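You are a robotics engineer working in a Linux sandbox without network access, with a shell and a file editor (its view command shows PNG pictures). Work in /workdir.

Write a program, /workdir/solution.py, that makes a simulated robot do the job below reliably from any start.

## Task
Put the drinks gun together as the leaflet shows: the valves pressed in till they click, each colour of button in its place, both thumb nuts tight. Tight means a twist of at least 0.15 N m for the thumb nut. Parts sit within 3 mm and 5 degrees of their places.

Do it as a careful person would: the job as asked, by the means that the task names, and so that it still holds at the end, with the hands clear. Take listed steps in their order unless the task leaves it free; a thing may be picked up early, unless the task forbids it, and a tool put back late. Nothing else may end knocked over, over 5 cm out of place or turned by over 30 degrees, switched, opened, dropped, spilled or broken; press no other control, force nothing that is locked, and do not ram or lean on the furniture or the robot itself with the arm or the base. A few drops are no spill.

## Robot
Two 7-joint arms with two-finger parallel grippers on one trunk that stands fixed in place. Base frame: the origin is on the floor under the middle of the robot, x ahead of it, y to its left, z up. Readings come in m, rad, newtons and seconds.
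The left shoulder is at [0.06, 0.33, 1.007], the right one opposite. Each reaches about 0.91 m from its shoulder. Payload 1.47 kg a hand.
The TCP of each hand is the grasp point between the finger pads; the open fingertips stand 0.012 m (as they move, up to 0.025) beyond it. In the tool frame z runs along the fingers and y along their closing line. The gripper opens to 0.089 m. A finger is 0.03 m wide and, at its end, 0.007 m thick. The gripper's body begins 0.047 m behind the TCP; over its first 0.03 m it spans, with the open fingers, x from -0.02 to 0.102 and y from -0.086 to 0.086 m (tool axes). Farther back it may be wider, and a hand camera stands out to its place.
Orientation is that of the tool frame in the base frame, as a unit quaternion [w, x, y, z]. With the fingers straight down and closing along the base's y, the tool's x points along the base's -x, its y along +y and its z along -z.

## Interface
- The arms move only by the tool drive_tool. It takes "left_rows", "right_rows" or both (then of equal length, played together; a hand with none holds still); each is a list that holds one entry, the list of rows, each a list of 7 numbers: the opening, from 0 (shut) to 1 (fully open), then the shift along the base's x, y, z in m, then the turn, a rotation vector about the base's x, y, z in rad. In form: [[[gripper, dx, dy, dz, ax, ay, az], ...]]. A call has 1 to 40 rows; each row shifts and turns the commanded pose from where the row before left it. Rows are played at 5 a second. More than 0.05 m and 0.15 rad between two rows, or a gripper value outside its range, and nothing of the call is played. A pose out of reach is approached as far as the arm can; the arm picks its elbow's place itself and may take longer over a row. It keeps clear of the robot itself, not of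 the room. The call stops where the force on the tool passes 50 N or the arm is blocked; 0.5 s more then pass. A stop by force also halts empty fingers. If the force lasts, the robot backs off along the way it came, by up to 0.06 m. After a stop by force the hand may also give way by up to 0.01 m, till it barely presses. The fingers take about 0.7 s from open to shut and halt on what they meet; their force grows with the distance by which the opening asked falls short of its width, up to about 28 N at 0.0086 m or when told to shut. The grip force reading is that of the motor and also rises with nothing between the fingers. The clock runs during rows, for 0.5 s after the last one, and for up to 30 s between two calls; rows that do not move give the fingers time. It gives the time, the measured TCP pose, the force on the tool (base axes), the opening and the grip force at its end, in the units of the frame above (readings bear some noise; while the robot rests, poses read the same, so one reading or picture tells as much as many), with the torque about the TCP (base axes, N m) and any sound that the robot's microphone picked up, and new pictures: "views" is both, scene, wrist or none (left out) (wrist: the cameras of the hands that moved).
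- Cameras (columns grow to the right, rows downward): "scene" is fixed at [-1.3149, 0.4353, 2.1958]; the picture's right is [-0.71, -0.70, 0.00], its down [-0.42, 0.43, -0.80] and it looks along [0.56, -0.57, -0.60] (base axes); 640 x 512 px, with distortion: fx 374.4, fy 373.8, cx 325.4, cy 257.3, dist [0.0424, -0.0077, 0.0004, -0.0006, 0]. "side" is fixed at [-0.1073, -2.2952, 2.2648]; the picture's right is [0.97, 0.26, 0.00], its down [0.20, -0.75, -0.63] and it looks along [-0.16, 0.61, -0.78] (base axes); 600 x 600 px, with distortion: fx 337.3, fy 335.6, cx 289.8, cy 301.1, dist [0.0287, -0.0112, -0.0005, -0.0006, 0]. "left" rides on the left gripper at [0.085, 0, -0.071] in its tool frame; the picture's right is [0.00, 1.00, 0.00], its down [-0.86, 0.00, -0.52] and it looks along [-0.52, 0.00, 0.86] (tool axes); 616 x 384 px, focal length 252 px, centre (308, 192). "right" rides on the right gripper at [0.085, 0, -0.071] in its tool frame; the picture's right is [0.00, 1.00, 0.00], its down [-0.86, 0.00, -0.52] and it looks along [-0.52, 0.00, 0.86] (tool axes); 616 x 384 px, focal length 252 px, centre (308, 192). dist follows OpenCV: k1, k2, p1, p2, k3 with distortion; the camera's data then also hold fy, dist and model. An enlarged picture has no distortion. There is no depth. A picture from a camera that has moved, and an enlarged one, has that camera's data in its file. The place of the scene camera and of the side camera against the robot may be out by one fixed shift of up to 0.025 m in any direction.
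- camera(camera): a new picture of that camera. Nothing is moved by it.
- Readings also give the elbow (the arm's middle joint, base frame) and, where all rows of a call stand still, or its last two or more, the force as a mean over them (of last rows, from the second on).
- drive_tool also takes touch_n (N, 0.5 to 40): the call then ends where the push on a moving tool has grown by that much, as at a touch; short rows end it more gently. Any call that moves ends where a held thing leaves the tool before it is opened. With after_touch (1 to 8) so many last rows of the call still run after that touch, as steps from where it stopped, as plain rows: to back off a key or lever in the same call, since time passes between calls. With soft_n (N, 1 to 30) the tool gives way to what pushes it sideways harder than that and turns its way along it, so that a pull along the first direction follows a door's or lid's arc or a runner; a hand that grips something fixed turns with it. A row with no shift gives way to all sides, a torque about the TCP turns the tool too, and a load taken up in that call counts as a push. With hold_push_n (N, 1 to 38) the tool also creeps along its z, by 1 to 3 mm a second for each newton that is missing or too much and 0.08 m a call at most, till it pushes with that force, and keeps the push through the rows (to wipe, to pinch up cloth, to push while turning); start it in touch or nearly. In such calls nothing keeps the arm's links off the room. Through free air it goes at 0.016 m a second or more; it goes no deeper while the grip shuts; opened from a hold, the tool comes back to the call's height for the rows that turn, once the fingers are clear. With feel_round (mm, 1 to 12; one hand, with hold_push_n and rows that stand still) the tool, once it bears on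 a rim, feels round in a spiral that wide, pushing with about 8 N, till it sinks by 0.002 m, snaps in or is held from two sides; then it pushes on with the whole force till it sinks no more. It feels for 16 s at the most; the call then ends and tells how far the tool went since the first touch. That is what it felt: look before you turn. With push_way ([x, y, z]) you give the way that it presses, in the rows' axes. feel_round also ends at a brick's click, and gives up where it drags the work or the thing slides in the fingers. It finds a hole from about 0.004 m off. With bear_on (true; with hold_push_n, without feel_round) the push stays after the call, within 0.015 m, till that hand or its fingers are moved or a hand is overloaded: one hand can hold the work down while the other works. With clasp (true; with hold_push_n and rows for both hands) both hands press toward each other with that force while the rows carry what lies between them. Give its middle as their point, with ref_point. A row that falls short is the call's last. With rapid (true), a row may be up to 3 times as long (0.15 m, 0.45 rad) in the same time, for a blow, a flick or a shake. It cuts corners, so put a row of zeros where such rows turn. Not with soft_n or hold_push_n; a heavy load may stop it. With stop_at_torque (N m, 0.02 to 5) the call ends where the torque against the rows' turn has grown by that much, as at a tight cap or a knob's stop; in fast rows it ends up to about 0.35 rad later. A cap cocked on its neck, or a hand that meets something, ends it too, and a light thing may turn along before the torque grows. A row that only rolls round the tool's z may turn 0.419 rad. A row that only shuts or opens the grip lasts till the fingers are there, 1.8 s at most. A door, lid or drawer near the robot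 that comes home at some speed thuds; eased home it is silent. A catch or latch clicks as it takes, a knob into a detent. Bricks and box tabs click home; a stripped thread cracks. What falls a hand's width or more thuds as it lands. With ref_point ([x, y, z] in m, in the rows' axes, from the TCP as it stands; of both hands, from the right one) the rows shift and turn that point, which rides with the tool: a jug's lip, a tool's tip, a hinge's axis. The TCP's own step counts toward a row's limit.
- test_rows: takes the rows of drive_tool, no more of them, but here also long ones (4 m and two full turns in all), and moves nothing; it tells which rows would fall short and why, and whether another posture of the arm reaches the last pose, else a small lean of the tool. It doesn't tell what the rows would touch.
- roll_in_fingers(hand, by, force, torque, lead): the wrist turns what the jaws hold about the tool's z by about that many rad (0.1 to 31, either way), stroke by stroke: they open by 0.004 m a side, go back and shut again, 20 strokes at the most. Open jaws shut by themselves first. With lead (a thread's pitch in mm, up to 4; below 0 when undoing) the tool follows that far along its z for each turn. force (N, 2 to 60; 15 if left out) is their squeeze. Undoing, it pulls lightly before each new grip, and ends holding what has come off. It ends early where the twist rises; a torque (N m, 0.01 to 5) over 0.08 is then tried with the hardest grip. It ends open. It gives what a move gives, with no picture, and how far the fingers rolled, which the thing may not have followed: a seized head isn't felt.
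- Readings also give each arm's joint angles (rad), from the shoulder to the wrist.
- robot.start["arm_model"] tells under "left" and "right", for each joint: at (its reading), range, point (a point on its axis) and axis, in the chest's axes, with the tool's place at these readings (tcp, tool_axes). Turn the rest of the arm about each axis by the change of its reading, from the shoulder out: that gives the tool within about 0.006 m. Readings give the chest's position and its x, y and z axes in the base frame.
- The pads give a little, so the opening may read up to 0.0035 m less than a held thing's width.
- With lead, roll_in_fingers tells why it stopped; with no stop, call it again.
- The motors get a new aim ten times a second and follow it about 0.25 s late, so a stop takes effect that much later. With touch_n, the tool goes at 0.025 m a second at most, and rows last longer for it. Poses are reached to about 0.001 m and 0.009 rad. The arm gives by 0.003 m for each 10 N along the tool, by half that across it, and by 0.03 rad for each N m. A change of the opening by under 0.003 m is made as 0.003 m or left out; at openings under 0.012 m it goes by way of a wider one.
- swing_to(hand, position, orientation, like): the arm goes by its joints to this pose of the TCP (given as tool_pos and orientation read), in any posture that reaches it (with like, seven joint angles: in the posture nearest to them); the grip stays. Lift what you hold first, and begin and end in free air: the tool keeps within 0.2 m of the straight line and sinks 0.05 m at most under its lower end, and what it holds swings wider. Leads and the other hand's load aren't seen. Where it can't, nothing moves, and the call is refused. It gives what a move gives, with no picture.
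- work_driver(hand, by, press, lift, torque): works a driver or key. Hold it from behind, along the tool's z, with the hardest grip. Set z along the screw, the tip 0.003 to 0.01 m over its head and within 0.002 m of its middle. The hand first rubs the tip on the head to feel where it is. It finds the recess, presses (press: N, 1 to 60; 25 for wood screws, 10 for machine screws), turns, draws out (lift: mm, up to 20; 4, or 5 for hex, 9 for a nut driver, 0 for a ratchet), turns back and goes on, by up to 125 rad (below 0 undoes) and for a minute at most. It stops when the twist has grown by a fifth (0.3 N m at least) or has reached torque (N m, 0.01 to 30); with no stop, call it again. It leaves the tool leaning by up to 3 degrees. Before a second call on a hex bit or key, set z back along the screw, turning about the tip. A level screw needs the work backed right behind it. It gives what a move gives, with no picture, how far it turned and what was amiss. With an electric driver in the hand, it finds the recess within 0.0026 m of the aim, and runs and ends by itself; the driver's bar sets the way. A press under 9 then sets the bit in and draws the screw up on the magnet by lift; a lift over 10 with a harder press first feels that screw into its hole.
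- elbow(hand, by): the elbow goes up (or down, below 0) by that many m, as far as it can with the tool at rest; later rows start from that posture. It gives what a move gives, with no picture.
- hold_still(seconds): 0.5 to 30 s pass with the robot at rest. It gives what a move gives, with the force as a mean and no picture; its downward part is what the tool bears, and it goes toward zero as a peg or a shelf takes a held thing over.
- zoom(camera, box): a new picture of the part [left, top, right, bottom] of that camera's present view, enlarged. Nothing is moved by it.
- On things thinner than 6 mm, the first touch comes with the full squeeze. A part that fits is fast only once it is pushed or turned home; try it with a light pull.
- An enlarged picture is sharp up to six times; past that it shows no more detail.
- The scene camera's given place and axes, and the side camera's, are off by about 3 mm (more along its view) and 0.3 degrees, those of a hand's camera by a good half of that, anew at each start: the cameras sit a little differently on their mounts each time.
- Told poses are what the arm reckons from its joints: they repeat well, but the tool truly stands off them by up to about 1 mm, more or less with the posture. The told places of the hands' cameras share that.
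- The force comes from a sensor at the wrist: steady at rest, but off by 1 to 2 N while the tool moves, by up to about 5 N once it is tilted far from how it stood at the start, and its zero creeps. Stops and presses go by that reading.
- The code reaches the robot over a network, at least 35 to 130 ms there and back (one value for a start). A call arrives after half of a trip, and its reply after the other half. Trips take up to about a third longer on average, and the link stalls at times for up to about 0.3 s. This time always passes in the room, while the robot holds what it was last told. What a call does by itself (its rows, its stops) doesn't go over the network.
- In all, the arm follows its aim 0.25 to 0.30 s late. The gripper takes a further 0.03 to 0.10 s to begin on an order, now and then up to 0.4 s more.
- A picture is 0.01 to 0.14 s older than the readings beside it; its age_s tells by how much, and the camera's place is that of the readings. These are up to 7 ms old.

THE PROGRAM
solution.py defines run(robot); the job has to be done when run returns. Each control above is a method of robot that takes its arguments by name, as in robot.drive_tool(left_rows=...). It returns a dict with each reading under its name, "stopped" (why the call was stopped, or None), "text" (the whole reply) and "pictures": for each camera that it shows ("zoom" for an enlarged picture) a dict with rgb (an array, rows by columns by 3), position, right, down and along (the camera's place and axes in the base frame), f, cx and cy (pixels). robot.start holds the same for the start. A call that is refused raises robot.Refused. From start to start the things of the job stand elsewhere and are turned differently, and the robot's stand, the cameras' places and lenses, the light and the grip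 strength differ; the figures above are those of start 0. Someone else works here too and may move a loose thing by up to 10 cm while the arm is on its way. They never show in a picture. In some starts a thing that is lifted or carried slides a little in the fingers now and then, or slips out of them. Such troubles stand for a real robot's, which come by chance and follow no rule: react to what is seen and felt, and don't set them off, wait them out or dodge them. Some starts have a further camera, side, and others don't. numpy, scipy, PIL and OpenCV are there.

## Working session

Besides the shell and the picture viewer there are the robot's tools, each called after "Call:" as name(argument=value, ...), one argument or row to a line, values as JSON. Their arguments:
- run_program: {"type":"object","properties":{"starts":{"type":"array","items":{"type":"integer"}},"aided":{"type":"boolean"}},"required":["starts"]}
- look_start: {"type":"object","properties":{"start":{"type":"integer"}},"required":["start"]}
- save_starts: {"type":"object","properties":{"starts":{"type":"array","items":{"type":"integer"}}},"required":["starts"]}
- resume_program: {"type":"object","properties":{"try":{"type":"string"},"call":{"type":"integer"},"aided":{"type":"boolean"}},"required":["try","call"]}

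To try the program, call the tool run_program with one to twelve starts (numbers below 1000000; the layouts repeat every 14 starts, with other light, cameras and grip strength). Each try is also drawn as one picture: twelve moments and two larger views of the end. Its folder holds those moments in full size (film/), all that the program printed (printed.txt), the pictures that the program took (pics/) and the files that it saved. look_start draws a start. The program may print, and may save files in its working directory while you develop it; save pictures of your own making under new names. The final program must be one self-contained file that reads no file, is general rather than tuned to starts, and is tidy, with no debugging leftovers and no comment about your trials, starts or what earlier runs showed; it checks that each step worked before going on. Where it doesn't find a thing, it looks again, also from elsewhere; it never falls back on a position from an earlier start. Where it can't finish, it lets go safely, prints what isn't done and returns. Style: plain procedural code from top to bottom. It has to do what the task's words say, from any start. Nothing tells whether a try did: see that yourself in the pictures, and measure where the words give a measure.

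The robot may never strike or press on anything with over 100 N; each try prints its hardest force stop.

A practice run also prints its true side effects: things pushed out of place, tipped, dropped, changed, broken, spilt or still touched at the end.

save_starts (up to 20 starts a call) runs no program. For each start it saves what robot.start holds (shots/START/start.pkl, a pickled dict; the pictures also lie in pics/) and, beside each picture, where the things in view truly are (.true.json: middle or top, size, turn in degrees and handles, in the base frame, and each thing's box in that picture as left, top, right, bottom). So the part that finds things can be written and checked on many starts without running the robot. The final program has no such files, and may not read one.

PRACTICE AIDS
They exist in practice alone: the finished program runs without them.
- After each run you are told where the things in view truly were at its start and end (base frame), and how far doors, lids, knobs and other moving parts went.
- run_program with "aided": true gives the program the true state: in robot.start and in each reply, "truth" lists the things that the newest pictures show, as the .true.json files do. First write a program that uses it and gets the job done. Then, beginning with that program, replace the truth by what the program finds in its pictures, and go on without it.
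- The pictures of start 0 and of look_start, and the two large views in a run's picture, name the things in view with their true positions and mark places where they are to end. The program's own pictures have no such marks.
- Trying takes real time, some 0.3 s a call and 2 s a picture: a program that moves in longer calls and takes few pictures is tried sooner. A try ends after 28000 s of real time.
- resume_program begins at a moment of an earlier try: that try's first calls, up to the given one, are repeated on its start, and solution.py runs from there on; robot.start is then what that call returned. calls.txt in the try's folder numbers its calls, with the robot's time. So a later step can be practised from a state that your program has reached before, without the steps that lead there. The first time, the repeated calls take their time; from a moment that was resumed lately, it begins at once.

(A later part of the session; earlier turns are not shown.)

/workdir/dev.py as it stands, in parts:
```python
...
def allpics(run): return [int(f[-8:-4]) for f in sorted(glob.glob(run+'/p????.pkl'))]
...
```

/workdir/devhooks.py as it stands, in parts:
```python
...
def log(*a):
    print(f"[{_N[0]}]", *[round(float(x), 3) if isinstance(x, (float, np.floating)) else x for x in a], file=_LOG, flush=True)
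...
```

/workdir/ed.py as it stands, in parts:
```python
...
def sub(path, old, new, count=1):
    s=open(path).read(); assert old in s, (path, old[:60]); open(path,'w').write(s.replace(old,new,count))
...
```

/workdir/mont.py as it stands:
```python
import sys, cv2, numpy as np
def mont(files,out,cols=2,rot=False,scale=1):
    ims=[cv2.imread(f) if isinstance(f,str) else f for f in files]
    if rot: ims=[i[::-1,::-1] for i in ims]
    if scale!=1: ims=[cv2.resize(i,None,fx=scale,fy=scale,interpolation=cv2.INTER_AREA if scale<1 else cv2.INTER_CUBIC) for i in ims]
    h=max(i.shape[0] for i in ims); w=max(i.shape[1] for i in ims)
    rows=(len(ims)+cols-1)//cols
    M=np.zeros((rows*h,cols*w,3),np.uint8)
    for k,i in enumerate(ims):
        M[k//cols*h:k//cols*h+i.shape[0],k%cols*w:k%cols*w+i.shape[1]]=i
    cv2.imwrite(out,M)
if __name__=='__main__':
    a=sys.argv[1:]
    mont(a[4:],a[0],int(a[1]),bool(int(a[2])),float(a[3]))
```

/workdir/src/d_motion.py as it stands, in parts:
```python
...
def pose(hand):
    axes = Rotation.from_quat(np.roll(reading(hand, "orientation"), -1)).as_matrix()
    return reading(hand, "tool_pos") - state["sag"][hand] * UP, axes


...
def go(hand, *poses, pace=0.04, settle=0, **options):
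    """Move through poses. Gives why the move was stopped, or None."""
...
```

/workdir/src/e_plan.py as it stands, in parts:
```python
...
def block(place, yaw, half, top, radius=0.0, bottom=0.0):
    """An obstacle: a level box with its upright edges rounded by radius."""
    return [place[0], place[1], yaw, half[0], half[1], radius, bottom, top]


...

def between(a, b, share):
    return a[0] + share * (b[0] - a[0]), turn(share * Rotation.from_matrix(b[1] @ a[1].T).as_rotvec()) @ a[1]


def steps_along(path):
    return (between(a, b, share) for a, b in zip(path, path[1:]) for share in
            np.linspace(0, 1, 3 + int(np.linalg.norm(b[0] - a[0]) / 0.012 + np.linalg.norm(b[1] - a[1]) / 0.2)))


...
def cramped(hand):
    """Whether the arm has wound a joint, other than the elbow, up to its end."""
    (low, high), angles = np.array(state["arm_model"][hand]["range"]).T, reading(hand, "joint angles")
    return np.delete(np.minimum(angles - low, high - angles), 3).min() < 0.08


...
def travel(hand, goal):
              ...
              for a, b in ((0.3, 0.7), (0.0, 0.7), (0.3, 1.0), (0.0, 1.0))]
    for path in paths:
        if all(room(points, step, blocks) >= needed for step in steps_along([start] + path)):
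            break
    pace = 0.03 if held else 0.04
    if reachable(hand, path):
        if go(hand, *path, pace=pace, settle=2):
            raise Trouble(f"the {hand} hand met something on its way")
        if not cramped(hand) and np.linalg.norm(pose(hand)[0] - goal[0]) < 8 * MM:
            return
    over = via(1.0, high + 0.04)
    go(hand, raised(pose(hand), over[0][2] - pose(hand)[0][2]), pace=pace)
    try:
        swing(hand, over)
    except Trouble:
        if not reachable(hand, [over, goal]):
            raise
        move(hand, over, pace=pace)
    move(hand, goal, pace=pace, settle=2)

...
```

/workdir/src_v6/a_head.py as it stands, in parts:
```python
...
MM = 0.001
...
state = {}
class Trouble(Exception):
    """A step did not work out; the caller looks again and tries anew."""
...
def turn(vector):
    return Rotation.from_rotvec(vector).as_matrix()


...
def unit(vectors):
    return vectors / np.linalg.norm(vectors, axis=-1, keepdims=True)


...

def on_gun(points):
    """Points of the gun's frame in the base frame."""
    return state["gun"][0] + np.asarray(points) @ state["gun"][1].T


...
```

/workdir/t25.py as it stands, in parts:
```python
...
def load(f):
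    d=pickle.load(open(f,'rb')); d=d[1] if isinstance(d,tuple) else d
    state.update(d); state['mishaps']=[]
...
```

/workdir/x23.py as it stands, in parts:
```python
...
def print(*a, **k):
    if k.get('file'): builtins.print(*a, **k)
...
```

```bash
cd /workdir && cp final_v2.py solution.py; for s in 6 10 5 3; do echo == $s; grep -E "REGRIP|SWEEP|TROUBLE|DROP|SKIP|FAILED|RECOV|limit|blocked|'touch_n': [45]}.*touch" runs/046_start$s/log.txt | sed 's/ j \[[^]]*\]//' | cut -c1-190; done
```

```text
== 6
[45] DROP nut [-32. 251. -45.]
[72] REGRIP nut left 14.949 yaw 4.932 tilt -0.35 1.2 axis [ 0.34 -0.    0.94] 2 0.013 0.026
[84] TROUBLE nut swing_to was refused: it found no way there; nothing moved
[119] REGRIP nut left 12.186 yaw 0.137 tilt 0.0 0.022 axis [1.   0.   0.02] 2 0.023 0.036
[141] REGRIP nut left 1.896 yaw 4.617 tilt 1.2 -0.35 axis [-0.37 -0.   -0.93] 2 0.023 0.036
[146]   drive l 9 {'touch_n': 5} t 202.3 [ 521.9 -136.3  775.9] F [0.5, -0.9, -1.0] M [-0.09, 0.01, -0.08] w 36.0 0.1 stopped in row 7 (left hand): touch
[146] TROUBLE nut the fingers met something on their way to it
[169] REGRIP nut left 4.554 yaw 4.827 tilt 1.2 -0.35 axis [-0.37  0.   -0.93] 2 0.023 0.036
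[186]   drive l 9 {'touch_n': 5} t 254.8 [ 516.2 -136.8  766.1] F [0.6, -0.8, -0.7] M [-0.05, 0.01, -0.08] w 35.5 0.1 the left forearm leant on something, up to 17 N | stopped in row 9 (left
[186] TROUBLE nut the fingers met something on their way to it
[212] REGRIP nut right 5.586 yaw 1.476 tilt -0.2 1.2 axis [ 0.98  0.   -0.19] 2 0.023 0.036
[259] RECOVERED nut
[273] DROP valve [-63. 237. -52.]
[300] REGRIP valve left 5.928 yaw 0.428 tilt 0.95 -0.35 axis [-0.55  0.   -0.84] 2 0.01 0.023
[305]   drive l 9 {'touch_n': 5} t 421.6 [657.4 239.5 762.2] F [0.5, 0.1, 0.6] M [-0.04, 0.11, 0.01] w 23.1 0.0 stopped in row 9 (left hand): touch
[305] TROUBLE valve the fingers met something on their way to it
[326] REGRIP valve left 9.296 yaw 0.638 tilt 0.95 -0.35 axis [-0.55 -0.   -0.84] 2 0.01 0.023
[364] RECOVERED valve
[380] DROP valve [  81. -161.  -51.]
[410] REGRIP valve right 12.56 yaw 0.582 tilt 0.95 -0.35 axis [-0.54  0.   -0.84] 2 0.01 0.023
[416] TROUBLE valve the fingers did not shut on it
[454] REGRIP valve right 8.781 yaw 6.265 tilt 0.95 -0.35 axis [-0.55  0.   -0.84] 2 0.01 0.023
[492] RECOVERED valve
[504] DROP blue button [  68. -171.  -51.]
[531] SWEEP blue button right 25.424 [  3.11 -11.59   0.  ] 0.003 yaw 0.262 0.565 2 2
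[547] REGRIP blue button right 24.263 yaw 0.071 tilt 0.5 0.5 axis [-0.48  0.    0.88] 2 0.019 0.032
[568] REGRIP blue button right 20.562 yaw 0.04 tilt 1.1 -0.35 axis [-0.89 -0.    0.45] 2 0.019 0.032
[590] REGRIP blue button right 5.023 yaw 0.008 tilt 1.2 -0.35 axis [-0.45 -0.   -0.89] 2 0.016 0.029
[625] RECOVERED blue button
[637] DROP white button [  69. -163.  -49.]
[682] RECOVERED white button
== 10
[57] DROP nut [ -10. -235.  -45.]
[88] REGRIP nut right 6.672 yaw 2.244 tilt -0.2 1.2 axis [ 0.98 -0.   -0.21] 2 0.023 0.036
[125] RECOVERED nut
[151] DROP valve [ 64. 140. -48.]
[176] SWEEP valve left 25.521 [ 5.18 19.32  0.  ] 0.003 yaw -0.262 0.565 2 2
[189] SWEEP valve left 25.587 [ 0. 20.  0.] 0.003 yaw -0.0 0.565 2 2
[203] REGRIP valve left 18.205 yaw 0.807 tilt 0.75 0.633 axis [-0.81 -0.   -0.59] 2 0.014 0.027
[210] TROUBLE valve the fingers did not shut on it
[231] SWEEP valve left 26.101 [10.   17.32  0.  ] 0.003 yaw -0.524 0.565 2 2
[244] SWEEP valve left 27.054 [-3.11 11.59  0.  ] 0.003 yaw 0.262 0.565 2 2
[259] REGRIP valve left 19.381 yaw 0.716 tilt 0.5 0.523 axis [-0.87 -0.   -0.5 ] 2 0.014 0.027
[266] TROUBLE valve the fingers did not shut on it
[288] REGRIP valve left 22.774 yaw 0.716 tilt 0.95 0.973 axis [-0.56 -0.   -0.83] 2 0.014 0.022
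[295] TROUBLE valve the fingers did not shut on it
[317] REGRIP valve left 25.04 yaw -0.959 tilt 0.75 0.75 axis [0.09 0.99 0.05] 2 0.031 0.044
[324] TROUBLE valve the fingers did not shut on it
[353] REGRIP valve left 18.005 yaw 6.322 tilt 0.95 -0.35 axis [-0.57  0.   -0.82] 2 0.014 0.027
[359]   drive l 9 {'touch_n': 5} t 509.5 [807.2 245.1 789.7] F [1.6, 1.3, 0.1] M [-0.1, 0.08, -0.11] w 26.9 0.0 stopped in row 6 (left hand): touch
[359] TROUBLE valve the fingers met something on their way to it
[359] FAILED valve
[373] DROP valve [-37. 247. -51.]
[400] REGRIP valve left 13.231 yaw -2.205 tilt 0.0 -0.007 axis [ 1.   -0.   -0.01] 2 0.01 0.023
[406] TROUBLE valve the fingers did not shut on it
[435] REGRIP valve left 6.491 yaw 0.941 tilt 1.1 -0.35 axis [-0.42 -0.   -0.91] 2 0.01 0.023
[470] RECOVERED valve
[484] DROP blue button [ -11. -237.  -50.]
[512] SWEEP blue button left 25.939 [12.99 -7.5   0.  ] 0.0 yaw -0.524 0.783 2 2
[538] REGRIP blue button right 22.319 yaw 5.445 tilt 0.75 0.68 axis [-0.78 -0.   -0.63] 2 0.019 0.032
[573] REGRIP blue button right 5.267 yaw 0.537 tilt 1.1 -0.35 axis [-0.5  -0.   -0.87] 2 0.016 0.029
[631] RECOVERED blue button
[636] SKIP swing_to was refused: it found no way there; nothing moved
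== 5
[45] DROP nut [ -20. -243.  -53.]
[71] REGRIP nut right 2.079 yaw 5.715 tilt 1.2 0.002 axis [ 0. -0. -1.] 2 0.023 0.036
[111] RECOVERED nut
[137] DROP valve [ 18. 248. -51.]
[168] REGRIP valve left 9.707 yaw 0.906 tilt 0.95 -0.35 axis [-0.55 -0.   -0.83] 2 0.014 0.027
[203] RECOVERED valve
[215] DROP valve [ 62. 108. -52.]
[245] REGRIP valve left 19.398 yaw 0.125 tilt 0.5 0.509 axis [-0.87 -0.   -0.49] 2 0.014 0.027
[266] REGRIP valve left 2.586 yaw 5.949 tilt 1.2 -0.335 axis [-0.33  0.   -0.94] 2 0.01 0.023
[301] RECOVERED valve
[327] DROP orange button [  66. -213.  -52.]
[354] REGRIP orange button right 13.488 yaw 5.819 tilt 0.5 0.398 axis [-0.92 -0.   -0.39] 2 0.019 0.032
[375] REGRIP orange button right 4.848 yaw 0.377 tilt 1.2 -0.35 axis [-0.51 -0.   -0.86] 2 0.016 0.029
[413] RECOVERED orange button
[427] DROP nut [  9. 237. -48.]
[475] RECOVERED nut
== 3
[44] DROP nut [ 65. -78. -45.]
[69] TROUBLE nut no hand has the room and the reach to take it and put it in
[69] FAILED nut
[95] DROP valve [ -6. 240. -49.]
[125] REGRIP valve left 14.046 yaw 0.644 tilt 0.95 -0.35 axis [-0.56 -0.   -0.83] 2 0.01 0.023
[172] RECOVERED valve
[184] DROP valve [  3. 238. -50.]
[214] REGRIP valve left 14.963 yaw 0.67 tilt 0.95 -0.35 axis [-0.56  0.   -0.83] 2 0.014 0.027
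[251] RECOVERED valve
[266] DROP blue button [ -35. -245.  -53.]
[293] REGRIP blue button right 17.727 yaw -0.447 tilt 1.2 -0.35 axis [-0.93  0.    0.36] 2 0.019 0.032
[319] REGRIP blue button right 5.855 yaw 0.379 tilt 1.2 -0.35 axis [-0.51 -0.   -0.86] 2 0.016 0.029
[354] RECOVERED blue button
```

```bash
cd /workdir && sed -n '/^\[202\]/,/^\[211\]/p;/^\[258\]/,/^\[266\]/p;/^\[287\]/,/^\[295\]/p;/^\[316\]/,/^\[324\]/p;/^\[399\]/,/^\[406\]/p' runs/046_start10/log.txt | grep -v "  test" | python3 -c "
import sys,re
for l in sys.stdin:
    if 'TRUTH' in l: print(l.split()[0],[m for m in re.findall(r'valve \[[^]]*\]t\S+',l) if ', 0.73' in m]); continue
    print(re.sub(r' M \[[^]]*\]','',l.rstrip())[:200])"; grep "gun height" runs/046_start10/log.txt; echo; sed -n '/^\[141\]/,/^\[146\]/p;/^\[180\]/,/^\[186\]/p;/^\[410\]/,/^\[416\]/p' runs/046_start6/log.txt | grep -v "  test" | cut -c1-260
```

```text
[202] locate valve [810.01 180.43 736.65] [813.98 161.05 734.44] [-0.69 -0.72 -0.12] 0.493 gap -2.191 False
[203] REGRIP valve left 18.205 yaw 0.807 tilt 0.75 0.633 axis [-0.81 -0.   -0.59] 2 0.014 0.027
[205]   drive l 9  t 291.9 [820.2 164.4 838.3] F [1.97, 3.04, -1.18] w 26.9 0.0 j [ 0.67  1.23 -0.68  0.87 -0.12  0.89  1.35]
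[206]   drive l 8 {'touch_n': 5} t 294.1 [820.2 164.  809. ] F [1.78, 2.66, -1.09] w 26.9 0.1 j [ 0.66  1.28 -0.68  0.86 -0.12  0.86  1.38]
[207] measure valve [ 0.18 -0.41  0.  ] [824.8  171.76 738.44] 0.454
[208]   drive l 2  t 295.5 [820.4 163.6 809.1] F [1.6, 2.7, -1.1] w 26.9 0.1 j [ 0.66  1.28 -0.68  0.85 -0.12  0.86  1.38]
[209]   drive l 8 {'touch_n': 5} t 297.7 [820.1 163.9 768.8] F [1.8, 2.8, -0.7] w 26.9 0.0 j [ 0.64  1.36 -0.67  0.81 -0.11  0.84  1.42]
[210]   drive l 1  t 298.9 [820.3 162.8 770.8] F [1.17, 2.69, 0.98] w 0.0 22.2 j [ 0.64  1.36 -0.67  0.81 -0.11  0.84  1.42]
[210] TROUBLE valve the fingers did not shut on it
[211]   drive l 1  t 300.2 [820.5 163.5 770.8] F [0.81, 2.84, 1.88] w 6.4 0.0 j [ 0.64  1.36 -0.67  0.81 -0.12  0.84  1.42]
[258] locate valve [812.23 169.51 736.88] [813.03 164.75 735.05] [-0.75 -0.66  0.02] 0.535 gap -1.94 False
[259] REGRIP valve left 19.381 yaw 0.716 tilt 0.5 0.523 axis [-0.87 -0.   -0.5 ] 2 0.014 0.027
[261]   drive l 8  t 383.6 [818.5 166.4 838.3] F [1.44, 1.9, -0.49] w 26.9 0.1 j [ 0.58  1.22 -0.66  0.78  0.19  0.98  1.02]
[262]   drive l 9 {'touch_n': 5} t 385.9 [818.6 166.6 807.9] F [1.2, 1.61, -0.63] w 26.9 0.1 j [ 0.58  1.26 -0.65  0.79  0.19  0.93  1.04]
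[263] measure valve [0.96 0.3  0.  ] [825.68 175.23 736.62] 0.471
[264]   drive l 2  t 387.3 [819.8 166.7 808. ] F [1.2, 1.8, -0.7] w 26.5 0.1 j [ 0.57  1.27 -0.65  0.78  0.19  0.94  1.04]
[265]   drive l 8 {'touch_n': 5} t 389.5 [819.3 166.8 767.5] F [1.1, 1.7, -0.6] w 26.5 0.0 j [ 0.56  1.33 -0.64  0.76  0.19  0.89  1.06]
[266]   drive l 1  t 390.6 [820.2 166.5 771.2] F [0.91, 1.91, 2.59] w 0.0 21.9 j [ 0.56  1.33 -0.64  0.75  0.19  0.9   1.07]
[287] ['valve [0.818, 0.164, 0.736]t90y133.0']
[288] REGRIP valve left 22.774 yaw 0.716 tilt 0.95 0.973 axis [-0.56 -0.   -0.83] 2 0.014 0.022
[290]   drive l 9  t 418.9 [819.2 166.8 835.6] F [3.25, 3.36, -1.57] w 21.6 0.1 j [ 0.94  1.37 -1.1   1.14  0.2   0.62  1.27]
[291]   drive l 8 {'touch_n': 5} t 421.1 [819.  167.  805.4] F [2.62, 3.39, -1.52] w 21.6 0.1 j [ 0.92  1.42 -1.08  1.11  0.2   0.6   1.31]
[292] measure valve [ 3.78 -0.8   0.  ] [829.46 174.43 736.62] 0.38
[293]   drive l 2  t 422.3 [823.  166.4 805. ] F [2.5, 3.3, -1.4] w 21.6 0.1 j [ 0.9   1.44 -1.08  1.08  0.2   0.62  1.31]
[294]   drive l 9 {'touch_n': 5} t 424.7 [823.5 166.4 765.3] F [2.4, 3.3, -1.1] w 21.6 0.1 j [ 0.87  1.51 -1.07  1.02  0.2   0.61  1.37]
[295]   drive l 1  t 425.7 [823.2 165.9 767.2] F [2.73, 3.83, -0.15] w 0.0 21.8 j [ 0.88  1.51 -1.08  1.02  0.2   0.61  1.36]
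[316] ['valve [0.818, 0.163, 0.736]t90y130.0']
[317] REGRIP valve left 25.04 yaw -0.959 tilt 0.75 0.75 axis [0.09 0.99 0.05] 2 0.031 0.044
[319]   drive l 11  t 455.4 [813.9 174.8 838.5] F [1.07, -0.78, 0.44] w 43.7 0.1 j [-0.04  0.94  0.22  1.23  0.75  0.61 -1.46]
[320]   drive l 8 {'touch_n': 5} t 457.6 [813.8 173.9 809.2] F [0.78, -0.33, 0.44] w 43.7 0.0 j [-0.02  0.99  0.2   1.22  0.8   0.58 -1.51]
[321] measure valve [-1.04 -2.48  0.  ] [828.42 171.94 736.62] 0.48
[322]   drive l 2  t 458.8 [812.6 171.7 808.8] F [0.7, -0.2, 0.4] w 43.7 0.0 j [-0.02  0.99  0.21  1.23  0.8   0.58 -1.51]
[323]   drive l 9 {'touch_n': 5} t 461.2 [812.9 172.  768.9] F [0.9, -0.2, 0.7] w 43.7 0.0 j [-0.03  1.08  0.23  1.19  0.81  0.54 -1.56]
[324]   drive l 1  t 462.3 [812.8 171.9 768.9] F [0.71, -0.46, 0.74] w 0.0 22.9 j [-0.03  1.07  0.23  1.19  0.81  0.54 -1.56]
[399] ['valve [0.711, 0.241, 0.736]t90y-36.0', 'valve [0.814, 0.246, 0.736]t90y80.0']
[400] REGRIP valve left 13.231 yaw -2.205 tilt 0.0 -0.007 axis [ 1.   -0.   -0.01] 2 0.01 0.023
[402]   drive l 22  t 573.6 [703.  226.  801.8] F [-0.12, 0.31, -0.46] w 23.2 0.0 j [ 0.03  0.81  0.18  1.35 -0.14  1.   -1.97]
[403] measure valve [ 0.25 -0.1   0.  ] [719.68 252.47 736.63] 0.57
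[404]   drive l 2  t 574.8 [702.9 226.  801.9] F [-0.4, 0.5, -0.4] w 23.2 0.1 j [ 0.03  0.81  0.18  1.35 -0.14  0.99 -1.97]
[405]   drive l 9 {'touch_n': 5} t 577.2 [703.4 226.2 762. ] F [0.0, 0.4, -0.7] w 23.2 0.1 j [ 0.04  0.88  0.17  1.36 -0.15  0.92 -1.96]
[406]   drive l 1  t 578.8 [704.  225.4 765.8] F [-0.59, 0.12, 2.09] w 0.0 20.7 j [ 0.04  0.87  0.17  1.36 -0.15  0.93 -1.96]
[13] gun height left 801.198 1.928 0.0
[41] gun height right 803.126 -0.3 0.0
[135] gun height left 803.126 0.7 0.0
[520] gun height left 803.126 -0.7 0.7
[547] gun height right 803.126 0.7 -0.3
[613] gun height right 803.126 -1.0 0.4

[141] REGRIP nut left 1.896 yaw 4.617 tilt 1.2 -0.35 axis [-0.37 -0.   -0.93] 2 0.023 0.036
[143]   drive l 17  t 199.0 [ 521.4 -136.7  797.8] F [0.8, -0.77, -0.77] M [-0.05, 0.02, -0.08] w 36.0 0.0 j [-2.5  -1.35  2.68  1.09 -1.24 -1.34  0.86] 
[144] measure nut [0.37 0.42 0.  ] [ 518.11 -168.1   741.56] 0.529
[145]   drive l 2  t 200.3 [ 521.5 -136.7  798. ] F [0.7, -0.5, -0.8] M [-0.08, 0.03, -0.11] w 36.0 0.1 j [-2.5  -1.35  2.68  1.09 -1.24 -1.34  0.86] 
[146]   drive l 9 {'touch_n': 5} t 202.3 [ 521.9 -136.3  775.9] F [0.5, -0.9, -1.0] M [-0.09, 0.01, -0.08] w 36.0 0.1 j [-2.52 -1.42  2.68  1.03 -1.22 -1.33  0.85] stopped in row 7 (left hand): touch
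[180]   drive l 4  t 246.6 [693.5  16.  889.3] F [0.57, -0.28, 0.0] M [0.01, 0.03, 0.01] w 88.7 0.1 j [ 0.93  0.67 -0.51  1.62  0.05  0.45  0.55] 
[181] gun [ 0.47 -0.08  0.  ] 0.003 0.745 [754.8   15.36 803.43]
[183]   drive l 16  t 251.0 [ 517.6 -136.4  799.2] F [0.84, -1.02, -0.88] M [-0.08, 0.01, -0.11] w 35.5 0.0 j [-0.46  1.67  1.17  1.85 -1.35  0.01 -0.44] 
[184] measure nut [-0.34 -0.08  0.  ] [ 517.77 -168.18  741.56] 0.518
[185]   drive l 2  t 252.4 [ 517.4 -136.5  798.7] F [1.1, -0.5, -0.8] M [-0.09, 0.02, -0.14] w 35.5 0.0 j [-0.46  1.67  1.17  1.85 -1.35  0.01 -0.44] 
[186]   drive l 9 {'touch_n': 5} t 254.8 [ 516.2 -136.8  766.1] F [0.6, -0.8, -0.7] M [-0.05, 0.01, -0.08] w 35.5 0.1 j [-0.45  1.74  1.14  1.81 -1.34  0.01 -0.52] the left forearm leant on something, up to 17 N | stopped in row 9 (left hand): the arm was bloc
[410] REGRIP valve right 12.56 yaw 0.582 tilt 0.95 -0.35 axis [-0.54  0.   -0.84] 2 0.01 0.023
[412]   drive r 16  t 581.3 [ 801.  -163.9  800.1] F [0.91, 1.24, 0.89] M [-0.14, 0.07, -0.13] w 22.4 0.1 j [ 0.46  0.93 -0.36  1.44  1.98  0.48 -1.98] 
[413] measure valve [-0.92 -1.63  0.  ] [ 833.86 -146.14  736.92] 0.425
[414]   drive r 2  t 582.7 [ 799.9 -165.5  800.6] F [0.0, 1.3, 0.6] M [-0.13, 0.02, -0.14] w 22.4 0.1 j [ 0.46  0.93 -0.36  1.44  1.99  0.49 -1.99] 
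[415]   drive r 9 {'touch_n': 5} t 585.1 [ 799.5 -165.8  760.5] F [0.1, 1.1, 0.7] M [-0.13, 0.05, -0.13] w 22.4 0.1 j [ 0.44  1.01 -0.35  1.4   2.07  0.5  -2.07] 
[416]   drive r 1  t 586.4 [ 799.4 -165.9  760.5] F [0.13, 1.15, 0.89] M [-0.15, 0.06, -0.13] w 0.0 22.7 j [ 0.44  1.01 -0.35  1.4   2.07  0.5  -2.07] 
```

```bash
cd /workdir && grep -n "def fingertip" -A14 src/c_models.py src/b_vis.py src/d_motion.py | cut -d- -f3- ; python3 - <<'E'
import glob,re,collections
import numpy as np
st=collections.Counter()
for f in sorted(glob.glob('runs/0[2-4]*/log.txt')):
    L=open(f).read().split('\n')
    for i,l in enumerate(L):
        m=re.search(r'REGRIP (.*) (left|right) (\S+) yaw \S+ tilt (\S+) (\S+) axis \[(.*)\] \d (\S+)',l)
        if not m: continue
        res=None;prev=None
        for k in L[i+1:i+45]:
            if 'TROUBLE' in k: res=k.split(m[1])[-1][:30]; break
            if 'locate' in k or 'REGRIP' in k: res='ok'; break
        z=None
        for a,b in zip(L[i+1:i+45],L[i+2:i+46]):
            if "{'touch_n': 5}" in a and re.search(r'drive . 1 ',b):
                z=[float(re.search(r'\[ *\S+ +\S+ +([\d.]+) *\] F',x)[1]) for x in (a,b)]; w=re.search(r' w (\S+)',b)[1]; break
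        kind=m[1].split()[-1]
        st[kind,res]+=1
        if kind=='valve' and z and int(f[5:8])>=24: print(f[5:16],m[2][0],m[4],m[7],z,w,res)
for k in sorted(st,key=str): print(k,st[k])
E
```

```text
src/c_models.py:91:def fingertip(opening):
    """How far the fingertips stand beyond the TCP: the fingers swing on 55 mm links."""
    return np.sqrt(0.055 ** 2 - (opening / 2 - 0.0089) ** 2) - 0.030


def corner_pose(point, yaw, tilt, opening, roll=0.0):
    """The tool's pose with the middle between the pads' lowest corners at point."""
    axes = leaning(yaw, tilt, roll)
    return point - axes @ [-0.015 if tilt >= 0 else 0.015, 0, fingertip(opening)], axes


def behind_fingers(pic, points):
    sight = (sight_lines(points, pic["eye"], 0.3, 2 * MM) - pic["tcp"]) @ pic["tool"]
    out = np.abs(sight[..., 1]) - pic["opening"] / 2
    back = fingertip(pic["opening"]) - sight[..., 2]
026_start29 r 1.1 0.01 [831.0, 831.3] 10.0 ok
027_start10 l 0.95 0.032 [761.2, 761.4] 32.4 ok
027_start10 l 0.0 0.014 [759.7, 759.4] 13.1 ok
027_start10 l 0.0 0.014 [758.3, 759.7] 12.9 ok
027_start10 l 0.0 0.014 [758.3, 758.4] 12.9 ok
027_start10 l 0.0 0.014 [759.1, 758.7] 13.1 ok
027_start10 l 0.0 0.014 [758.3, 758.3] 12.9 ok
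027_start10 r 0.0 0.014 [758.9, 758.8] 12.9 ok
027_start10 r 0.0 0.014 [758.6, 758.4] 13.1 ok
027_start10 r 0.0 0.014 [757.3, 757.3] 12.9 ok
027_start10 r 0.0 0.014 [757.9, 758.1] 12.9 ok
027_start10 r 0.0 0.014 [758.2, 758.3] 12.9 ok
027_start10 r 0.0 0.014 [757.9, 757.7] 13.1 ok
027_start12 l 0.25 0.031 [761.7, 762.6] 31.7 ok
027_start12 l 1.2 0.01 [753.9, 754.1] 9.9 ok
027_start12 l 1.2 0.032 [755.8, 755.8] 18.7  the part slipped out of the f
027_start12 r 0.0 0.023 [758.2, 758.6] 13.2 ok
027_start12 r 0.0 0.014 [757.5, 758.6] 12.8 ok
027_start12 r 0.0 0.014 [757.9, 758.0] 12.8 ok
027_start12 r 0.0 0.014 [757.9, 757.5] 12.8 ok
027_start12 r 0.0 0.014 [757.7, 757.9] 12.8 ok
027_start12 r 0.0 0.014 [757.8, 757.7] 12.8 ok
027_start12 r 0.0 0.014 [757.5, 757.6] 13.2 ok
027_start12 r 0.0 0.014 [757.6, 757.6] 12.8 ok
027_start12 r 0.0 0.014 [757.1, 757.0] 13.2 ok
027_start12 r 0.0 0.014 [758.1, 757.7] 12.8 ok
027_start12 r 0.0 0.014 [757.9, 757.8] 13.2 ok
027_start12 r 0.0 0.014 [757.1, 757.0] 13.2 ok
027_start2/ l -0.2 0.03 [760.4, 760.9] 23.2 ok
027_start2/ r 0.0 0.014 [758.9, 759.0] 13.2 ok
027_start2/ r 1.2 0.01 [754.7, 754.8] 10.0 ok
027_start2/ r 0.95 0.014 [758.8, 758.7] 13.2 ok
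027_start2/ r 1.1 0.01 [756.4, 757.5] 10.0 ok
027_start2/ l 0.75 0.032 [841.6, 842.2] 0.0  the fingers did not shut on i
027_start2/ l 0.75 0.032 [842.4, 842.7] 0.0  the fingers did not shut on i
027_start2/ l 1.2 0.032 [837.4, 838.6] 0.0  the fingers did not shut on i
027_start2/ r 0.95 0.032 [841.0, 841.5] 0.0  the fingers did not shut on i
027_start2/ r 1.2 0.032 [837.2, 838.0] 0.0  the fingers did not shut on i
027_start2/ r 1.2 0.032 [835.9, 840.8] 9.7  the part slipped out of the f
027_start3/ l 0.0 0.014 [758.6, 758.9] 13.7 ok
027_start3/ l 1.2 0.01 [755.8, 755.7] 10.1 ok
027_start3/ l 0.95 0.01 [838.5, 838.2] 10.1 ok
027_start3/ l 0.0 0.014 [760.0, 759.8] 13.2 ok
027_start3/ l 0.0 0.014 [759.7, 759.9] 13.2 ok
027_start3/ l 0.0 0.014 [759.2, 759.3] 12.9 ok
027_start3/ l 0.0 0.014 [759.0, 758.9] 12.9 ok
027_start3/ l 0.0 0.014 [759.3, 759.2] 12.9 ok
027_start3/ l 0.0 0.014 [759.2, 759.2] 12.9 ok
027_start3/ l 0.0 0.014 [759.0, 758.9] 12.9 ok
027_start3/ l 0.0 0.014 [759.5, 759.6] 12.9 ok
027_start3/ l 0.0 0.014 [759.2, 759.2] 12.9 ok
027_start3/ l 0.0 0.014 [759.7, 759.6] 12.9 ok
027_start3/ l 0.0 0.014 [759.5, 759.6] 12.9 ok
027_start8/ l 1.2 0.01 [827.5, 827.8] 9.6 ok
027_start8/ l 1.1 0.014 [830.0, 831.2] 12.7 ok
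027_start8/ l 0.25 0.012 [760.4, 759.9] 10.0 ok
027_start8/ l 0.0 0.014 [759.1, 759.3] 13.2 ok
027_start8/ l 0.0 0.014 [758.5, 758.6] 13.2 ok
027_start8/ l 0.0 0.014 [758.5, 758.5] 12.7 ok
027_start8/ l 0.0 0.014 [759.2, 759.1] 13.2 ok
027_start8/ r 0.0 0.014 [759.0, 758.9] 13.2 ok
027_start8/ r 0.0 0.014 [758.8, 758.7] 12.7 ok
027_start8/ r 0.0 0.014 [759.2, 759.6] 12.7 ok
027_start8/ r 0.0 0.014 [758.9, 759.1] 13.2 ok
027_start8/ r 0.0 0.014 [758.3, 758.4] 12.7 ok
027_start8/ r 0.0 0.014 [759.4, 760.1] 12.7 ok
028_start6/ r 1.2 0.01 [761.9, 762.1] 10.0  the fingers met something on 
028_start6/ l -0.2 0.01 [761.9, 762.1] 10.0 ok
028_start6/ l 1.2 0.01 [754.3, 754.2] 10.0 ok
033_start51 l 0.0 0.014 [760.1, 760.4] 13.3 ok
033_start51 l 1.2 0.01 [756.5, 756.6] 10.0 ok
035_start1/ r 0.95 0.01 [764.1, 764.1] 10.0 ok
035_start13 l -0.2 0.031 [764.5, 764.6] 31.6 None
035_start13 l 1.2 0.01 [755.8, 755.8] 9.9 ok
035_start4/ r 0.0 0.01 [758.9, 759.1] 9.6 ok
035_start4/ r 0.0 0.014 [760.3, 760.3] 13.2 ok
035_start4/ r 1.2 0.01 [756.0, 755.9] 10.0 ok
035_start6/ l 0.75 0.031 [761.5, 761.9] 31.6 ok
035_start6/ l 1.2 0.01 [755.7, 755.7] 10.0 ok
046_start10 l 0.75 0.014 [768.8, 770.8] 0.0  the fingers did not shut on i
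046_start10 l 0.5 0.014 [767.5, 771.2] 0.0  the fingers did not shut on i
046_start10 l 0.95 0.014 [765.3, 767.2] 0.0  the fingers did not shut on i
046_start10 l 0.75 0.031 [768.9, 768.9] 0.0  the fingers did not shut on i
046_start10 l 0.95 0.014 [778.1, 778.1] 9.9  the fingers met something on 
046_start10 l 0.0 0.01 [762.0, 765.8] 0.0  the fingers did not shut on i
046_start10 l 1.1 0.01 [758.8, 758.6] 9.9 ok
046_start3/ l 0.95 0.01 [760.4, 760.6] 10.1 ok
046_start3/ l 0.95 0.014 [758.3, 758.3] 12.9 ok
046_start5/ l 0.95 0.014 [758.4, 758.4] 12.8 ok
046_start5/ l 0.5 0.014 [760.2, 760.3] 12.8 ok
046_start5/ l 1.2 0.01 [756.6, 756.9] 9.9 ok
046_start6/ l 0.95 0.01 [761.5, 761.7] 9.5  the fingers met something on 
046_start6/ l 0.95 0.01 [761.5, 761.7] 9.5 ok
046_start6/ r 0.95 0.01 [760.5, 760.5] 0.0  the fingers did not shut on i
046_start6/ r 0.95 0.01 [758.1, 758.2] 10.0 ok
('button', ' the fingers met something on ') 6
('button', ' the part slipped out of the f') 1
('button', 'ok') 47
('nut', ' swing_to was refused: it foun') 6
('nut', ' the fingers met something on ') 4
('nut', ' the left hand did not get whe') 3
('nut', ' the left hand met something o') 4
('nut', ' the right hand did not get wh') 1
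('nut', 'ok') 25
('valve', ' the fingers did not shut on i') 11
('valve', ' the fingers met something on ') 6
('valve', ' the part slipped out of the f') 2
('valve', 'ok') 78
('valve', None) 1
```

```bash
cd /workdir && grep -n "def prepared" -A16 src/b_vis.py | cut -d- -f2- ; python3 - <<'E'
from dev import *
for r in sorted(glob.glob('runs/040_*')+glob.glob('runs/046_*')):
    out=[]
    for n in allpics(r):
        d=pickle.load(open(f'{r}/p{n:04d}.pkl','rb')); h=d['hand']
        e=(d['tcp']-d['state']['aim'][h][0])/MM; out.append([n,*e])
    out=np.array(out); big=out[np.abs(out[:,1:]).max(1)>1.8]
    print(r[5:],len(out),'sd',out[:,1:].std(0),'max',np.abs(out[:,1:]).max(0),len(big),' '.join(f"{int(n)}:{x:.0f},{y:.0f},{z:.0f}" for n,x,y,z in big[::max(1,len(big)//10)]))
E
```

```text
5:def prepared(raw, hand):
    """A hand camera's picture with the tool's pose and the camera's corrected place."""
    axes = np.array([raw["right"], raw["down"], raw["along"]], float)
    tool = Rotation.from_matrix(axes.T @ CAMERA_AXES).as_matrix()
    tcp = np.array(raw["position"]) - tool @ state["told_mount"][hand] - state["sag"][hand] * UP
    return {"rgb": np.asarray(raw["rgb"], np.float32), "axes": axes, "f": raw["f"],
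            "centre": np.array([raw["cx"], raw["cy"]]) - 0.5, "tool": tool, "tcp": tcp,
            "eye": tcp + tool @ state["mount"][hand]}


def project(pic, points):
    seen = (points - pic["eye"]) @ pic["axes"].T
    return pic["centre"] + pic["f"] * seen[..., :2] / np.maximum(seen[..., 2:], 1e-3)


def on_level(pic, pixels, z):
    """The points at height z that are seen at some pixels."""
040_start64 63 sd [0.49 0.4  0.56] max [1.46 1.04 1.57] 0 
040_start65 70 sd [0.62 0.95 0.9 ] max [2.16 2.48 2.23] 13 67:-2,1,-1 78:-2,0,-1 99:-2,-0,-0 103:-2,0,-0 134:-2,0,-0 290:-0,-1,2 301:-1,-1,2 304:-0,-2,2 307:-1,-2,2 310:-0,-2,2 316:-1,-2,2 360:-0,2,-0 368:-1,2,-1
040_start66 72 sd [0.45 0.9  0.45] max [1.21 3.01 1.43] 20 277:1,-2,1 324:1,-2,1 362:-0,-3,1 379:0,-3,1 390:-0,-2,1 406:-0,-2,1 417:-1,-2,-0 430:0,-3,0 440:0,-3,1 468:0,-2,-0
040_start67 77 sd [0.7  0.45 0.52] max [2.08 1.49 1.47] 1 412:2,-1,1
040_start68 81 sd [0.69 0.65 0.49] max [1.85 1.56 1.48] 1 512:-2,1,-0
040_start69 76 sd [1.07 0.71 0.41] max [2.12 1.58 1.02] 4 467:-2,1,0 477:-2,1,-1 485:-2,2,-0 489:-2,1,-0
040_start70 80 sd [0.76 0.53 0.72] max [1.6  1.61 2.09] 5 305:-0,0,2 324:-1,0,2 361:-1,0,2 380:-1,1,2 401:-1,0,2
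040_start71 63 sd [1.1  0.43 0.77] max [2.86 1.26 1.83] 14 76:0,0,-2 295:-2,-0,-0 318:-2,-1,1 325:-2,-0,1 337:-2,0,1 344:-2,0,1 352:-2,-0,2 356:-2,1,2 359:-2,0,2 366:-2,1,1 379:-2,0,-1 383:-3,-0,-1 390:-2,-0,-0 396:-3,0,-0
040_start72 59 sd [0.56 0.85 1.02] max [1.59 2.07 2.63] 13 218:0,2,-1 287:-0,1,2 305:-0,2,2 317:-0,1,2 324:-1,1,2 332:-0,1,2 336:-1,1,2 343:-1,2,2 351:-1,1,3 355:-1,2,2 358:-1,2,3 365:-1,1,2 382:-1,2,0
040_start73 67 sd [0.8  1.33 0.7 ] max [2.74 4.01 2.  ] 37 204:-2,2,-0 233:-1,2,0 260:-1,3,-0 285:-1,3,0 304:-2,3,1 323:-1,3,0 342:-2,3,0 364:-2,4,2 388:-2,4,-0 412:-2,3,2 431:-3,4,2 445:-3,3,1 478:-2,1,-0
040_start74 85 sd [0.53 0.7  0.55] max [2.04 1.59 1.6 ] 1 494:-2,1,0
040_start75 70 sd [0.97 0.44 0.5 ] max [2.37 1.34 1.45] 6 404:2,-0,0 427:-2,-1,-1 445:-2,-0,0 453:-2,-0,1 467:-2,-0,0 480:-2,-0,-0
046_start10 122 sd [1.34 0.79 2.86] max [4.56 1.87 7.4 ] 63 29:1,-2,0 207:3,-1,6 230:2,-1,6 271:3,-1,7 292:3,-1,6 315:3,-0,7 341:3,1,7 376:3,0,1 395:3,0,1 420:4,1,1 452:3,0,-1
046_start3 64 sd [0.82 0.81 0.64] max [2.16 2.15 1.82] 6 118:-1,0,2 281:2,2,-0 291:2,1,-0 298:2,2,0 301:1,2,0 322:1,2,0
046_start5 82 sd [0.48 0.67 0.53] max [1.24 1.78 1.56] 0 
046_start6 128 sd [0.53 0.82 0.5 ] max [1.67 1.84 1.77] 1 57:-1,-2,2
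```

```bash
cd /workdir && python3 - <<'E'
from dev import *
for r in sorted(glob.glob('runs/040_*')+glob.glob('runs/046_*')):
    out=[]
    for n in allpics(r):
        d=pickle.load(open(f'{r}/p{n:04d}.pkl','rb')); h=d['hand']
        e=Rotation.from_matrix(d['tool']@d['state']['aim'][h][1].T).as_rotvec()/MM; out.append([n,*e])
    out=np.array(out)
    print(r[5:],'sd',out[:,1:].std(0),'max',np.abs(out[:,1:]).max(0),'last',out[-1,1:])
E
grep -n "TROUBLE" -B7 runs/040_start69/log.txt | grep -v "  test" | cut -c1-220; grep -h "on the row's line" runs/040_start73/log.txt | head -3 | cut -c1-500
```

```text
040_start64 sd [2.89 2.77 3.37] max [8.94 5.92 6.94] last [-1.43  3.42 -0.3 ]
040_start65 sd [3.18 2.54 2.68] max [ 7.1   8.09 10.32] last [-2.3   0.19 -0.04]
040_start66 sd [2.16 2.19 3.07] max [6.28 4.73 8.48] last [ 3.31 -3.17  3.18]
040_start67 sd [2.46 2.27 2.14] max [5.96 8.14 5.11] last [ 3.55  2.76 -0.42]
040_start68 sd [2.33 4.04 2.82] max [ 7.78 10.07  7.34] last [0.4  1.13 1.11]
040_start69 sd [2.5  2.67 2.48] max [5.99 6.57 6.58] last [-1.22  1.46 -0.67]
040_start70 sd [2.27 2.9  2.77] max [6.08 9.16 7.64] last [-2.51  1.05  2.7 ]
040_start71 sd [2.49 2.76 2.55] max [8.58 5.69 6.38] last [ 5.57  4.16 -2.43]
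040_start72 sd [2.19 2.51 4.17] max [7.   6.62 9.81] last [ 0.28 -2.67  5.46]
040_start73 sd [2.19 2.17 2.92] max [ 6.01  4.76 10.1 ] last [ 6.01  1.18 10.1 ]
040_start74 sd [2.06 2.26 2.55] max [6.82 5.8  6.83] last [-2.74 -0.12  4.44]
040_start75 sd [3.78 3.27 3.41] max [12.5  10.27 10.7 ] last [2.5  1.43 3.05]
046_start10 sd [2.74 5.13 2.04] max [10.26 12.97  5.98] last [ 1.55  3.13 -1.92]
046_start3 sd [2.43 2.8  1.88] max [ 5.33 10.53  5.13] last [ 1.19  1.39 -1.68]
046_start5 sd [3.14 2.67 2.53] max [8.65 7.63 6.6 ] last [ 6.37  2.23 -1.84]
046_start6 sd [2.85 2.78 2.85] max [ 7.8  12.13  7.51] last [-2.06  2.16  0.99]
499-[406]   drive l 8  t 518.8 [468.7 515.3 889.3] F [0.0, 0.25, -0.07] M [0.03, 0.01, 0.02] w 88.8 0.1 j [-0.72 -0.17  0.3   2.72 -0.1   0.04  0.2 ] 
500-[407] gun [ 0.07 -0.62  0.  ] 0.0 0.648 [523.08 543.99 804.03]
502-[409]   drive l 7  t 521.0 [515.2 423.1 807.7] F [0.46, -0.02, -0.38] M [-0.02, 0.0, 0.01] w 28.8 0.0 j [-1.95 -0.57  1.85  2.64 -0.38 -0.14  1.28] 
503-[410] measure white button [0.33 1.46 0.  ] [519.02 426.92 730.53] 0.536
504-[411]   drive l 2  t 522.3 [515.3 424.8 807.4] F [-0.1, 0.5, -0.3] M [-0.03, -0.05, -0.02] w 28.8 0.1 j [-1.95 -0.57  1.85  2.64 -0.38 -0.15  1.27] 
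505-[412]   drive l 9 {'touch_n': 5} t 524.8 [515.2 424.5 773.7] F [-0.3, -0.3, 0.1] M [0.04, -0.04, 0.01] w 28.8 0.2 j [-2.08 -0.68  2.    2.62 -0.35 -0.25  1.32] stopped in row 9 (left hand): touch
506:[412] TROUBLE white button the fingers met something on their way to it
```

```bash
cd /workdir && python3 - <<'E'
from ed import sub, block
block('src/d_motion.py','move','''def mend_aim(hand):
    """Draw the counted pose toward the measured one while the hand rests in free air, for each stop puts it off."""
    miss = np.linalg.norm(pose(hand)[0] - state["aim"][hand][0])
    state["aim"][hand] = between(state["aim"][hand], pose(hand), 1 - 0.6 / max(1, miss / MM))


def move(hand, *poses, **options):
    """Move through free air."""
    stopped = go(hand, *poses, **options)
    if "left the tool" in (stopped or ""):
        stopped = go(hand, poses[-1], **options)
    if stopped or np.linalg.norm(pose(hand)[0] - poses[-1][0]) > 8 * MM:
        raise Trouble(f"the {hand} hand did not get where it was sent ({stopped or 'out of reach'})")
    if options.get("settle"):
        mend_aim(hand)
''')
s=open('src/e_plan.py').read()
i=s.index('def between'); j=s.index('def steps_along'); f=s[i:j]
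open('src/e_plan.py','w').write(s[:i]+s[j:])
sub('src/a_head.py','def on_gun(points):',f+'def on_gun(points):')
sub('src/e_plan.py','''        if not cramped(hand) and np.linalg.norm(pose(hand)[0] - goal[0]) < 8 * MM:
            return
''','''        if not cramped(hand) and np.linalg.norm(pose(hand)[0] - goal[0]) < 8 * MM:
            mend_aim(hand)
            return
''')
E
python3 - <<'E'
from dev import *
import re
def fk(hand,q):
    model = state["arm_model"][hand]
    axes, origin, joints = np.array(state["reading"]["chest axes"]).T, np.array(state["reading"]["chest position"]), []
    for point, axis, start, angle in zip(model["point"], model["axis"], model["at"], q):
        point, axis = axes @ point + origin, axes @ unit(np.array(axis))
        joints.append(point)
        step = turn(axis * (angle - start))
        axes, origin = step @ axes, step @ (origin - point) + point
    return np.array(joints), axes @ model["tcp"] + origin
rows=[]
for r in sorted(glob.glob('runs/0[34]*')):
    try: state.update(pickle.load(open(f'{r}/cp_b0.pkl','rb'))[1])
    except FileNotFoundError: continue
    for l in open(r+'/log.txt'):
        m=re.match(r'\[(\d+)\] +drive (.) .* j \[([^]]*)\](.*)',l)
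        if m:
            h='left' if m[2]=='l' else 'right'; q=np.array(m[3].split(),float); J,t=fk(h,q)
            if J[3:6,2].min()<0.87 or 'leant' in m[4] or 'blocked' in m[4]:
                if "touch_n': 5" in l or 'leant' in m[4]: print(r[5:],m[1],h[0],'elbow',J[3],'w5',J[5],'w7',J[6],q,m[4][:45])
E
```

```text
040_start67 292 l elbow [0.04 0.04 0.94] w5 [ 0.35 -0.09  0.85] w7 [ 0.47 -0.12  0.83] [-1.31 -1.76  1.81  1.63  0.77  0.53  1.19]  
040_start67 313 l elbow [0.12 0.05 1.1 ] w5 [0.28 0.07 0.78] w7 [ 0.37 -0.    0.81] [-1.7  -1.1   2.64  2.2   0.58 -0.99  0.46]  
040_start68 337 r elbow [ 0.33 -0.44  1.07] w5 [ 0.4  -0.25  0.78] w7 [ 0.47 -0.15  0.81] [-0.48  1.22  0.65  2.15 -1.14 -0.66 -0.38]  
040_start68 387 r elbow [ 0.2  -0.58  0.93] w5 [ 0.41 -0.32  0.81] w7 [ 0.5  -0.24  0.81] [-1.22  1.77  1.1   2.21 -1.04  0.24 -1.04]  
040_start70 502 r elbow [ 0.3  -0.21  1.13] w5 [ 0.29 -0.23  0.78] w7 [ 0.4  -0.18  0.81] [ 0.47  0.98 -0.04  2.44  0.03 -1.48  0.04]  
046_start10 359 l elbow [0.32 0.26 1.12] w5 [0.56 0.23 0.87] w7 [0.68 0.24 0.87] [ 0.3   0.99 -0.13  1.63  0.38 -0.42 -0.1 ]  stopped in row 6 (left hand): touch
046_start10 440 l elbow [0.19 0.06 0.98] w5 [0.52 0.08 0.86] w7 [0.63 0.1  0.83] [ 1.3   1.61 -1.24  1.57  0.4   0.61  1.48]  
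046_start10 578 r elbow [ 0.25 -0.13  1.11] w5 [ 0.36 -0.29  0.82] w7 [ 0.44 -0.19  0.83] [-2.22 -1.07  2.48  2.38 -0.23 -1.36  0.58]  
046_start3 303 r elbow [ 0.15 -0.05  0.98] w5 [ 0.45 -0.17  0.84] w7 [ 0.56 -0.14  0.81] [ 1.43  1.58 -1.15  2.01  0.19 -0.17  1.51]  
046_start3 324 r elbow [ 0.17 -0.06  0.95] w5 [ 0.39 -0.31  0.83] w7 [ 0.45 -0.21  0.81] [ 1.33  1.69 -1.1   2.33  0.08 -1.39  1.37]  
046_start5 75 r elbow [ 0.16 -0.05  0.98] w5 [ 0.48 -0.14  0.86] w7 [ 0.6  -0.14  0.85] [-1.76 -1.58  1.95  1.88  0.65  0.04  1.07]  
046_start5 78 r elbow [ 0.16 -0.06  0.95] w5 [ 0.48 -0.15  0.82] w7 [ 0.6  -0.15  0.81] [-1.77 -1.68  1.97  1.83  0.67  0.06  1.14]  
046_start5 383 r elbow [ 0.31 -0.22  1.12] w5 [ 0.26 -0.24  0.78] w7 [ 0.37 -0.19  0.81] [ 0.42  0.99  0.01  2.53  0.05 -1.58  0.01]  
046_start6 146 l elbow [0.31 0.18 1.  ] w5 [0.6  0.11 0.82] w7 [0.54 0.01 0.83] [-2.52 -1.42  2.68  1.03 -1.22 -1.33  0.85]  stopped in row 7 (left hand): touch
046_start6 186 l elbow [0.34 0.41 0.94] w5 [0.45 0.11 0.79] w7 [0.5  0.   0.82] [-0.45  1.74  1.14  1.81 -1.34  0.01 -0.52]  the left forearm leant on something, up to 1
046_start6 574 r elbow [ 0.29 -0.15  1.05] w5 [ 0.54 -0.26  0.83] w7 [ 0.65 -0.19  0.83] [ 0.81  1.31 -0.85  1.7  -0.07 -0.65  0.98]  
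```

```bash
cd /workdir && sed -n '/^\[629\]/,/^\[641\]/p' runs/046_start10/log.txt | sed 's/ F .* j / j /' | cut -c1-330; echo; sed -n '/^\[79\]/,/^\[90\]/p' runs/046_start6/log.txt | sed 's/ F .* j / j /' | cut -c1-330
```

```text
[629]   drive r 11 {'touch_n': 2.0} t 929.4 [ 566.7 -111.1  766.5] j [ 0.95  0.68 -0.74  2.3  -0.81 -0.56  0.95] stopped in row 9 (right hand): touch
[630]   drive r 1  t 930.4 [ 566.8 -111.1  766.5] j [ 0.95  0.68 -0.74  2.3  -0.81 -0.56  0.95] 
[631]   drive r 5  t 932.0 [ 566.2 -110.5  811.3] j [ 0.89  0.49 -0.69  2.32 -0.96 -0.42  0.99] 
[631] RECOVERED blue button
[632]   drive r 4  t 933.9 [ 566.  -111.5  956.1] j [-0.72 -0.03  1.15  2.39  0.17  0.12 -0.13] 
[633]   swing r 0  t 935.8 [ 359.9 -379.7 1036.9] j [-0.3  -1.06  0.05  2.79  0.22  0.93 -0.36] 
[634]   test ['left hand would fall short: row 3 (row 3: the arm is stretched; short by 0.006 m and 0.017 rad; another posture of the arm reaches the last pose)']
[635]   drive l 2  t 938.1 [ 360.1  379.3 1076.7] j [-0.31 -1.04  0.05  2.67  0.2   1.03 -0.34] 
[636]   test ['left hand would fall short: row 3, 4 (row 3: the arm is stretched; short by 0.023 m and 0.052 rad; another posture of the arm reaches the last pose)']
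[636] SKIP swing_to was refused: it found no way there; nothing moved
[637]   drive l 6  t 940.0 [ 360.   379.2 1122.5] j [-0.31 -1.    0.04  2.52  0.18  1.14 -0.32] 
[638]   test ['every row is in reach', "{'every row is in reach': ''}"]
[639]   drive l 18  t 944.4 [ 653.1 -110.7  925.5] j [-1.89 -0.87  2.33  1.32  0.33  0.73  0.58] 
[641]   test ['every row is in reach', "{'every row is in reach': ''}"]

[79]   drive l 7  t 108.4 [710.8 220.1 809.2] j [-2.58 -1.09  2.55  0.96  0.21  1.33 -1.19] 
[80]   test ["left hand would fall short: row 4 (row 4: the arm would meet the robot's body; short by 0.043 m and 0.209 rad; another posture of the arm reaches the last pose)"]
[81]   test ['every row is in reach', "{'every row is in reach': ''}"]
[82]   test ["left hand would fall short: row 5 (row 5: the arm would meet the robot's body; short by 0.016 m and 0.105 rad; another posture of the arm reaches the last pose)"]
[83]   drive l 5  t 111.7 [709.  219.6 955.3] j [-2.74 -1.12  2.58  0.41  0.18  1.8  -1.21] 
[84]   test ["left hand would fall short: row 5 (row 5: the arm would meet the robot's body; short by 0.087 m and 0.0 rad; another posture of the arm reaches the last pose)"]
[84] TROUBLE nut swing_to was refused: it found no way there; nothing moved
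[85]   drive l 10 {'touch_n': 12} t 112.8 [709.1 219.4 955.2] j [-2.74 -1.12  2.58  0.41  0.18  1.8  -1.21] left hand out of reach, approached as far as the arm can: row 1 (row 1: the arm is stretched; short by 0.006 m and 0.0 rad)
[86]   test ["left hand would fall short: row 4 (row 4: the arm would meet the robot's body; short by 0.005 m and 0.017 rad; another posture of the arm reaches the last pose)"]
[87]   test ['every row is in reach', "{'every row is in reach': ''}"]
[88]   test ['every row is in reach', "{'every row is in reach': ''}"]
[89]   drive l 26  t 120.8 [494.8 -37.3 797. ] j [-1.09 -1.2   1.94  2.16 -0.93  0.17  2.42] 
[90]   drive l 4  t 122.2 [494.9 -37.4 765.8] j [-1.11 -1.28  1.98  2.13 -0.9   0.15  2.47] 
```

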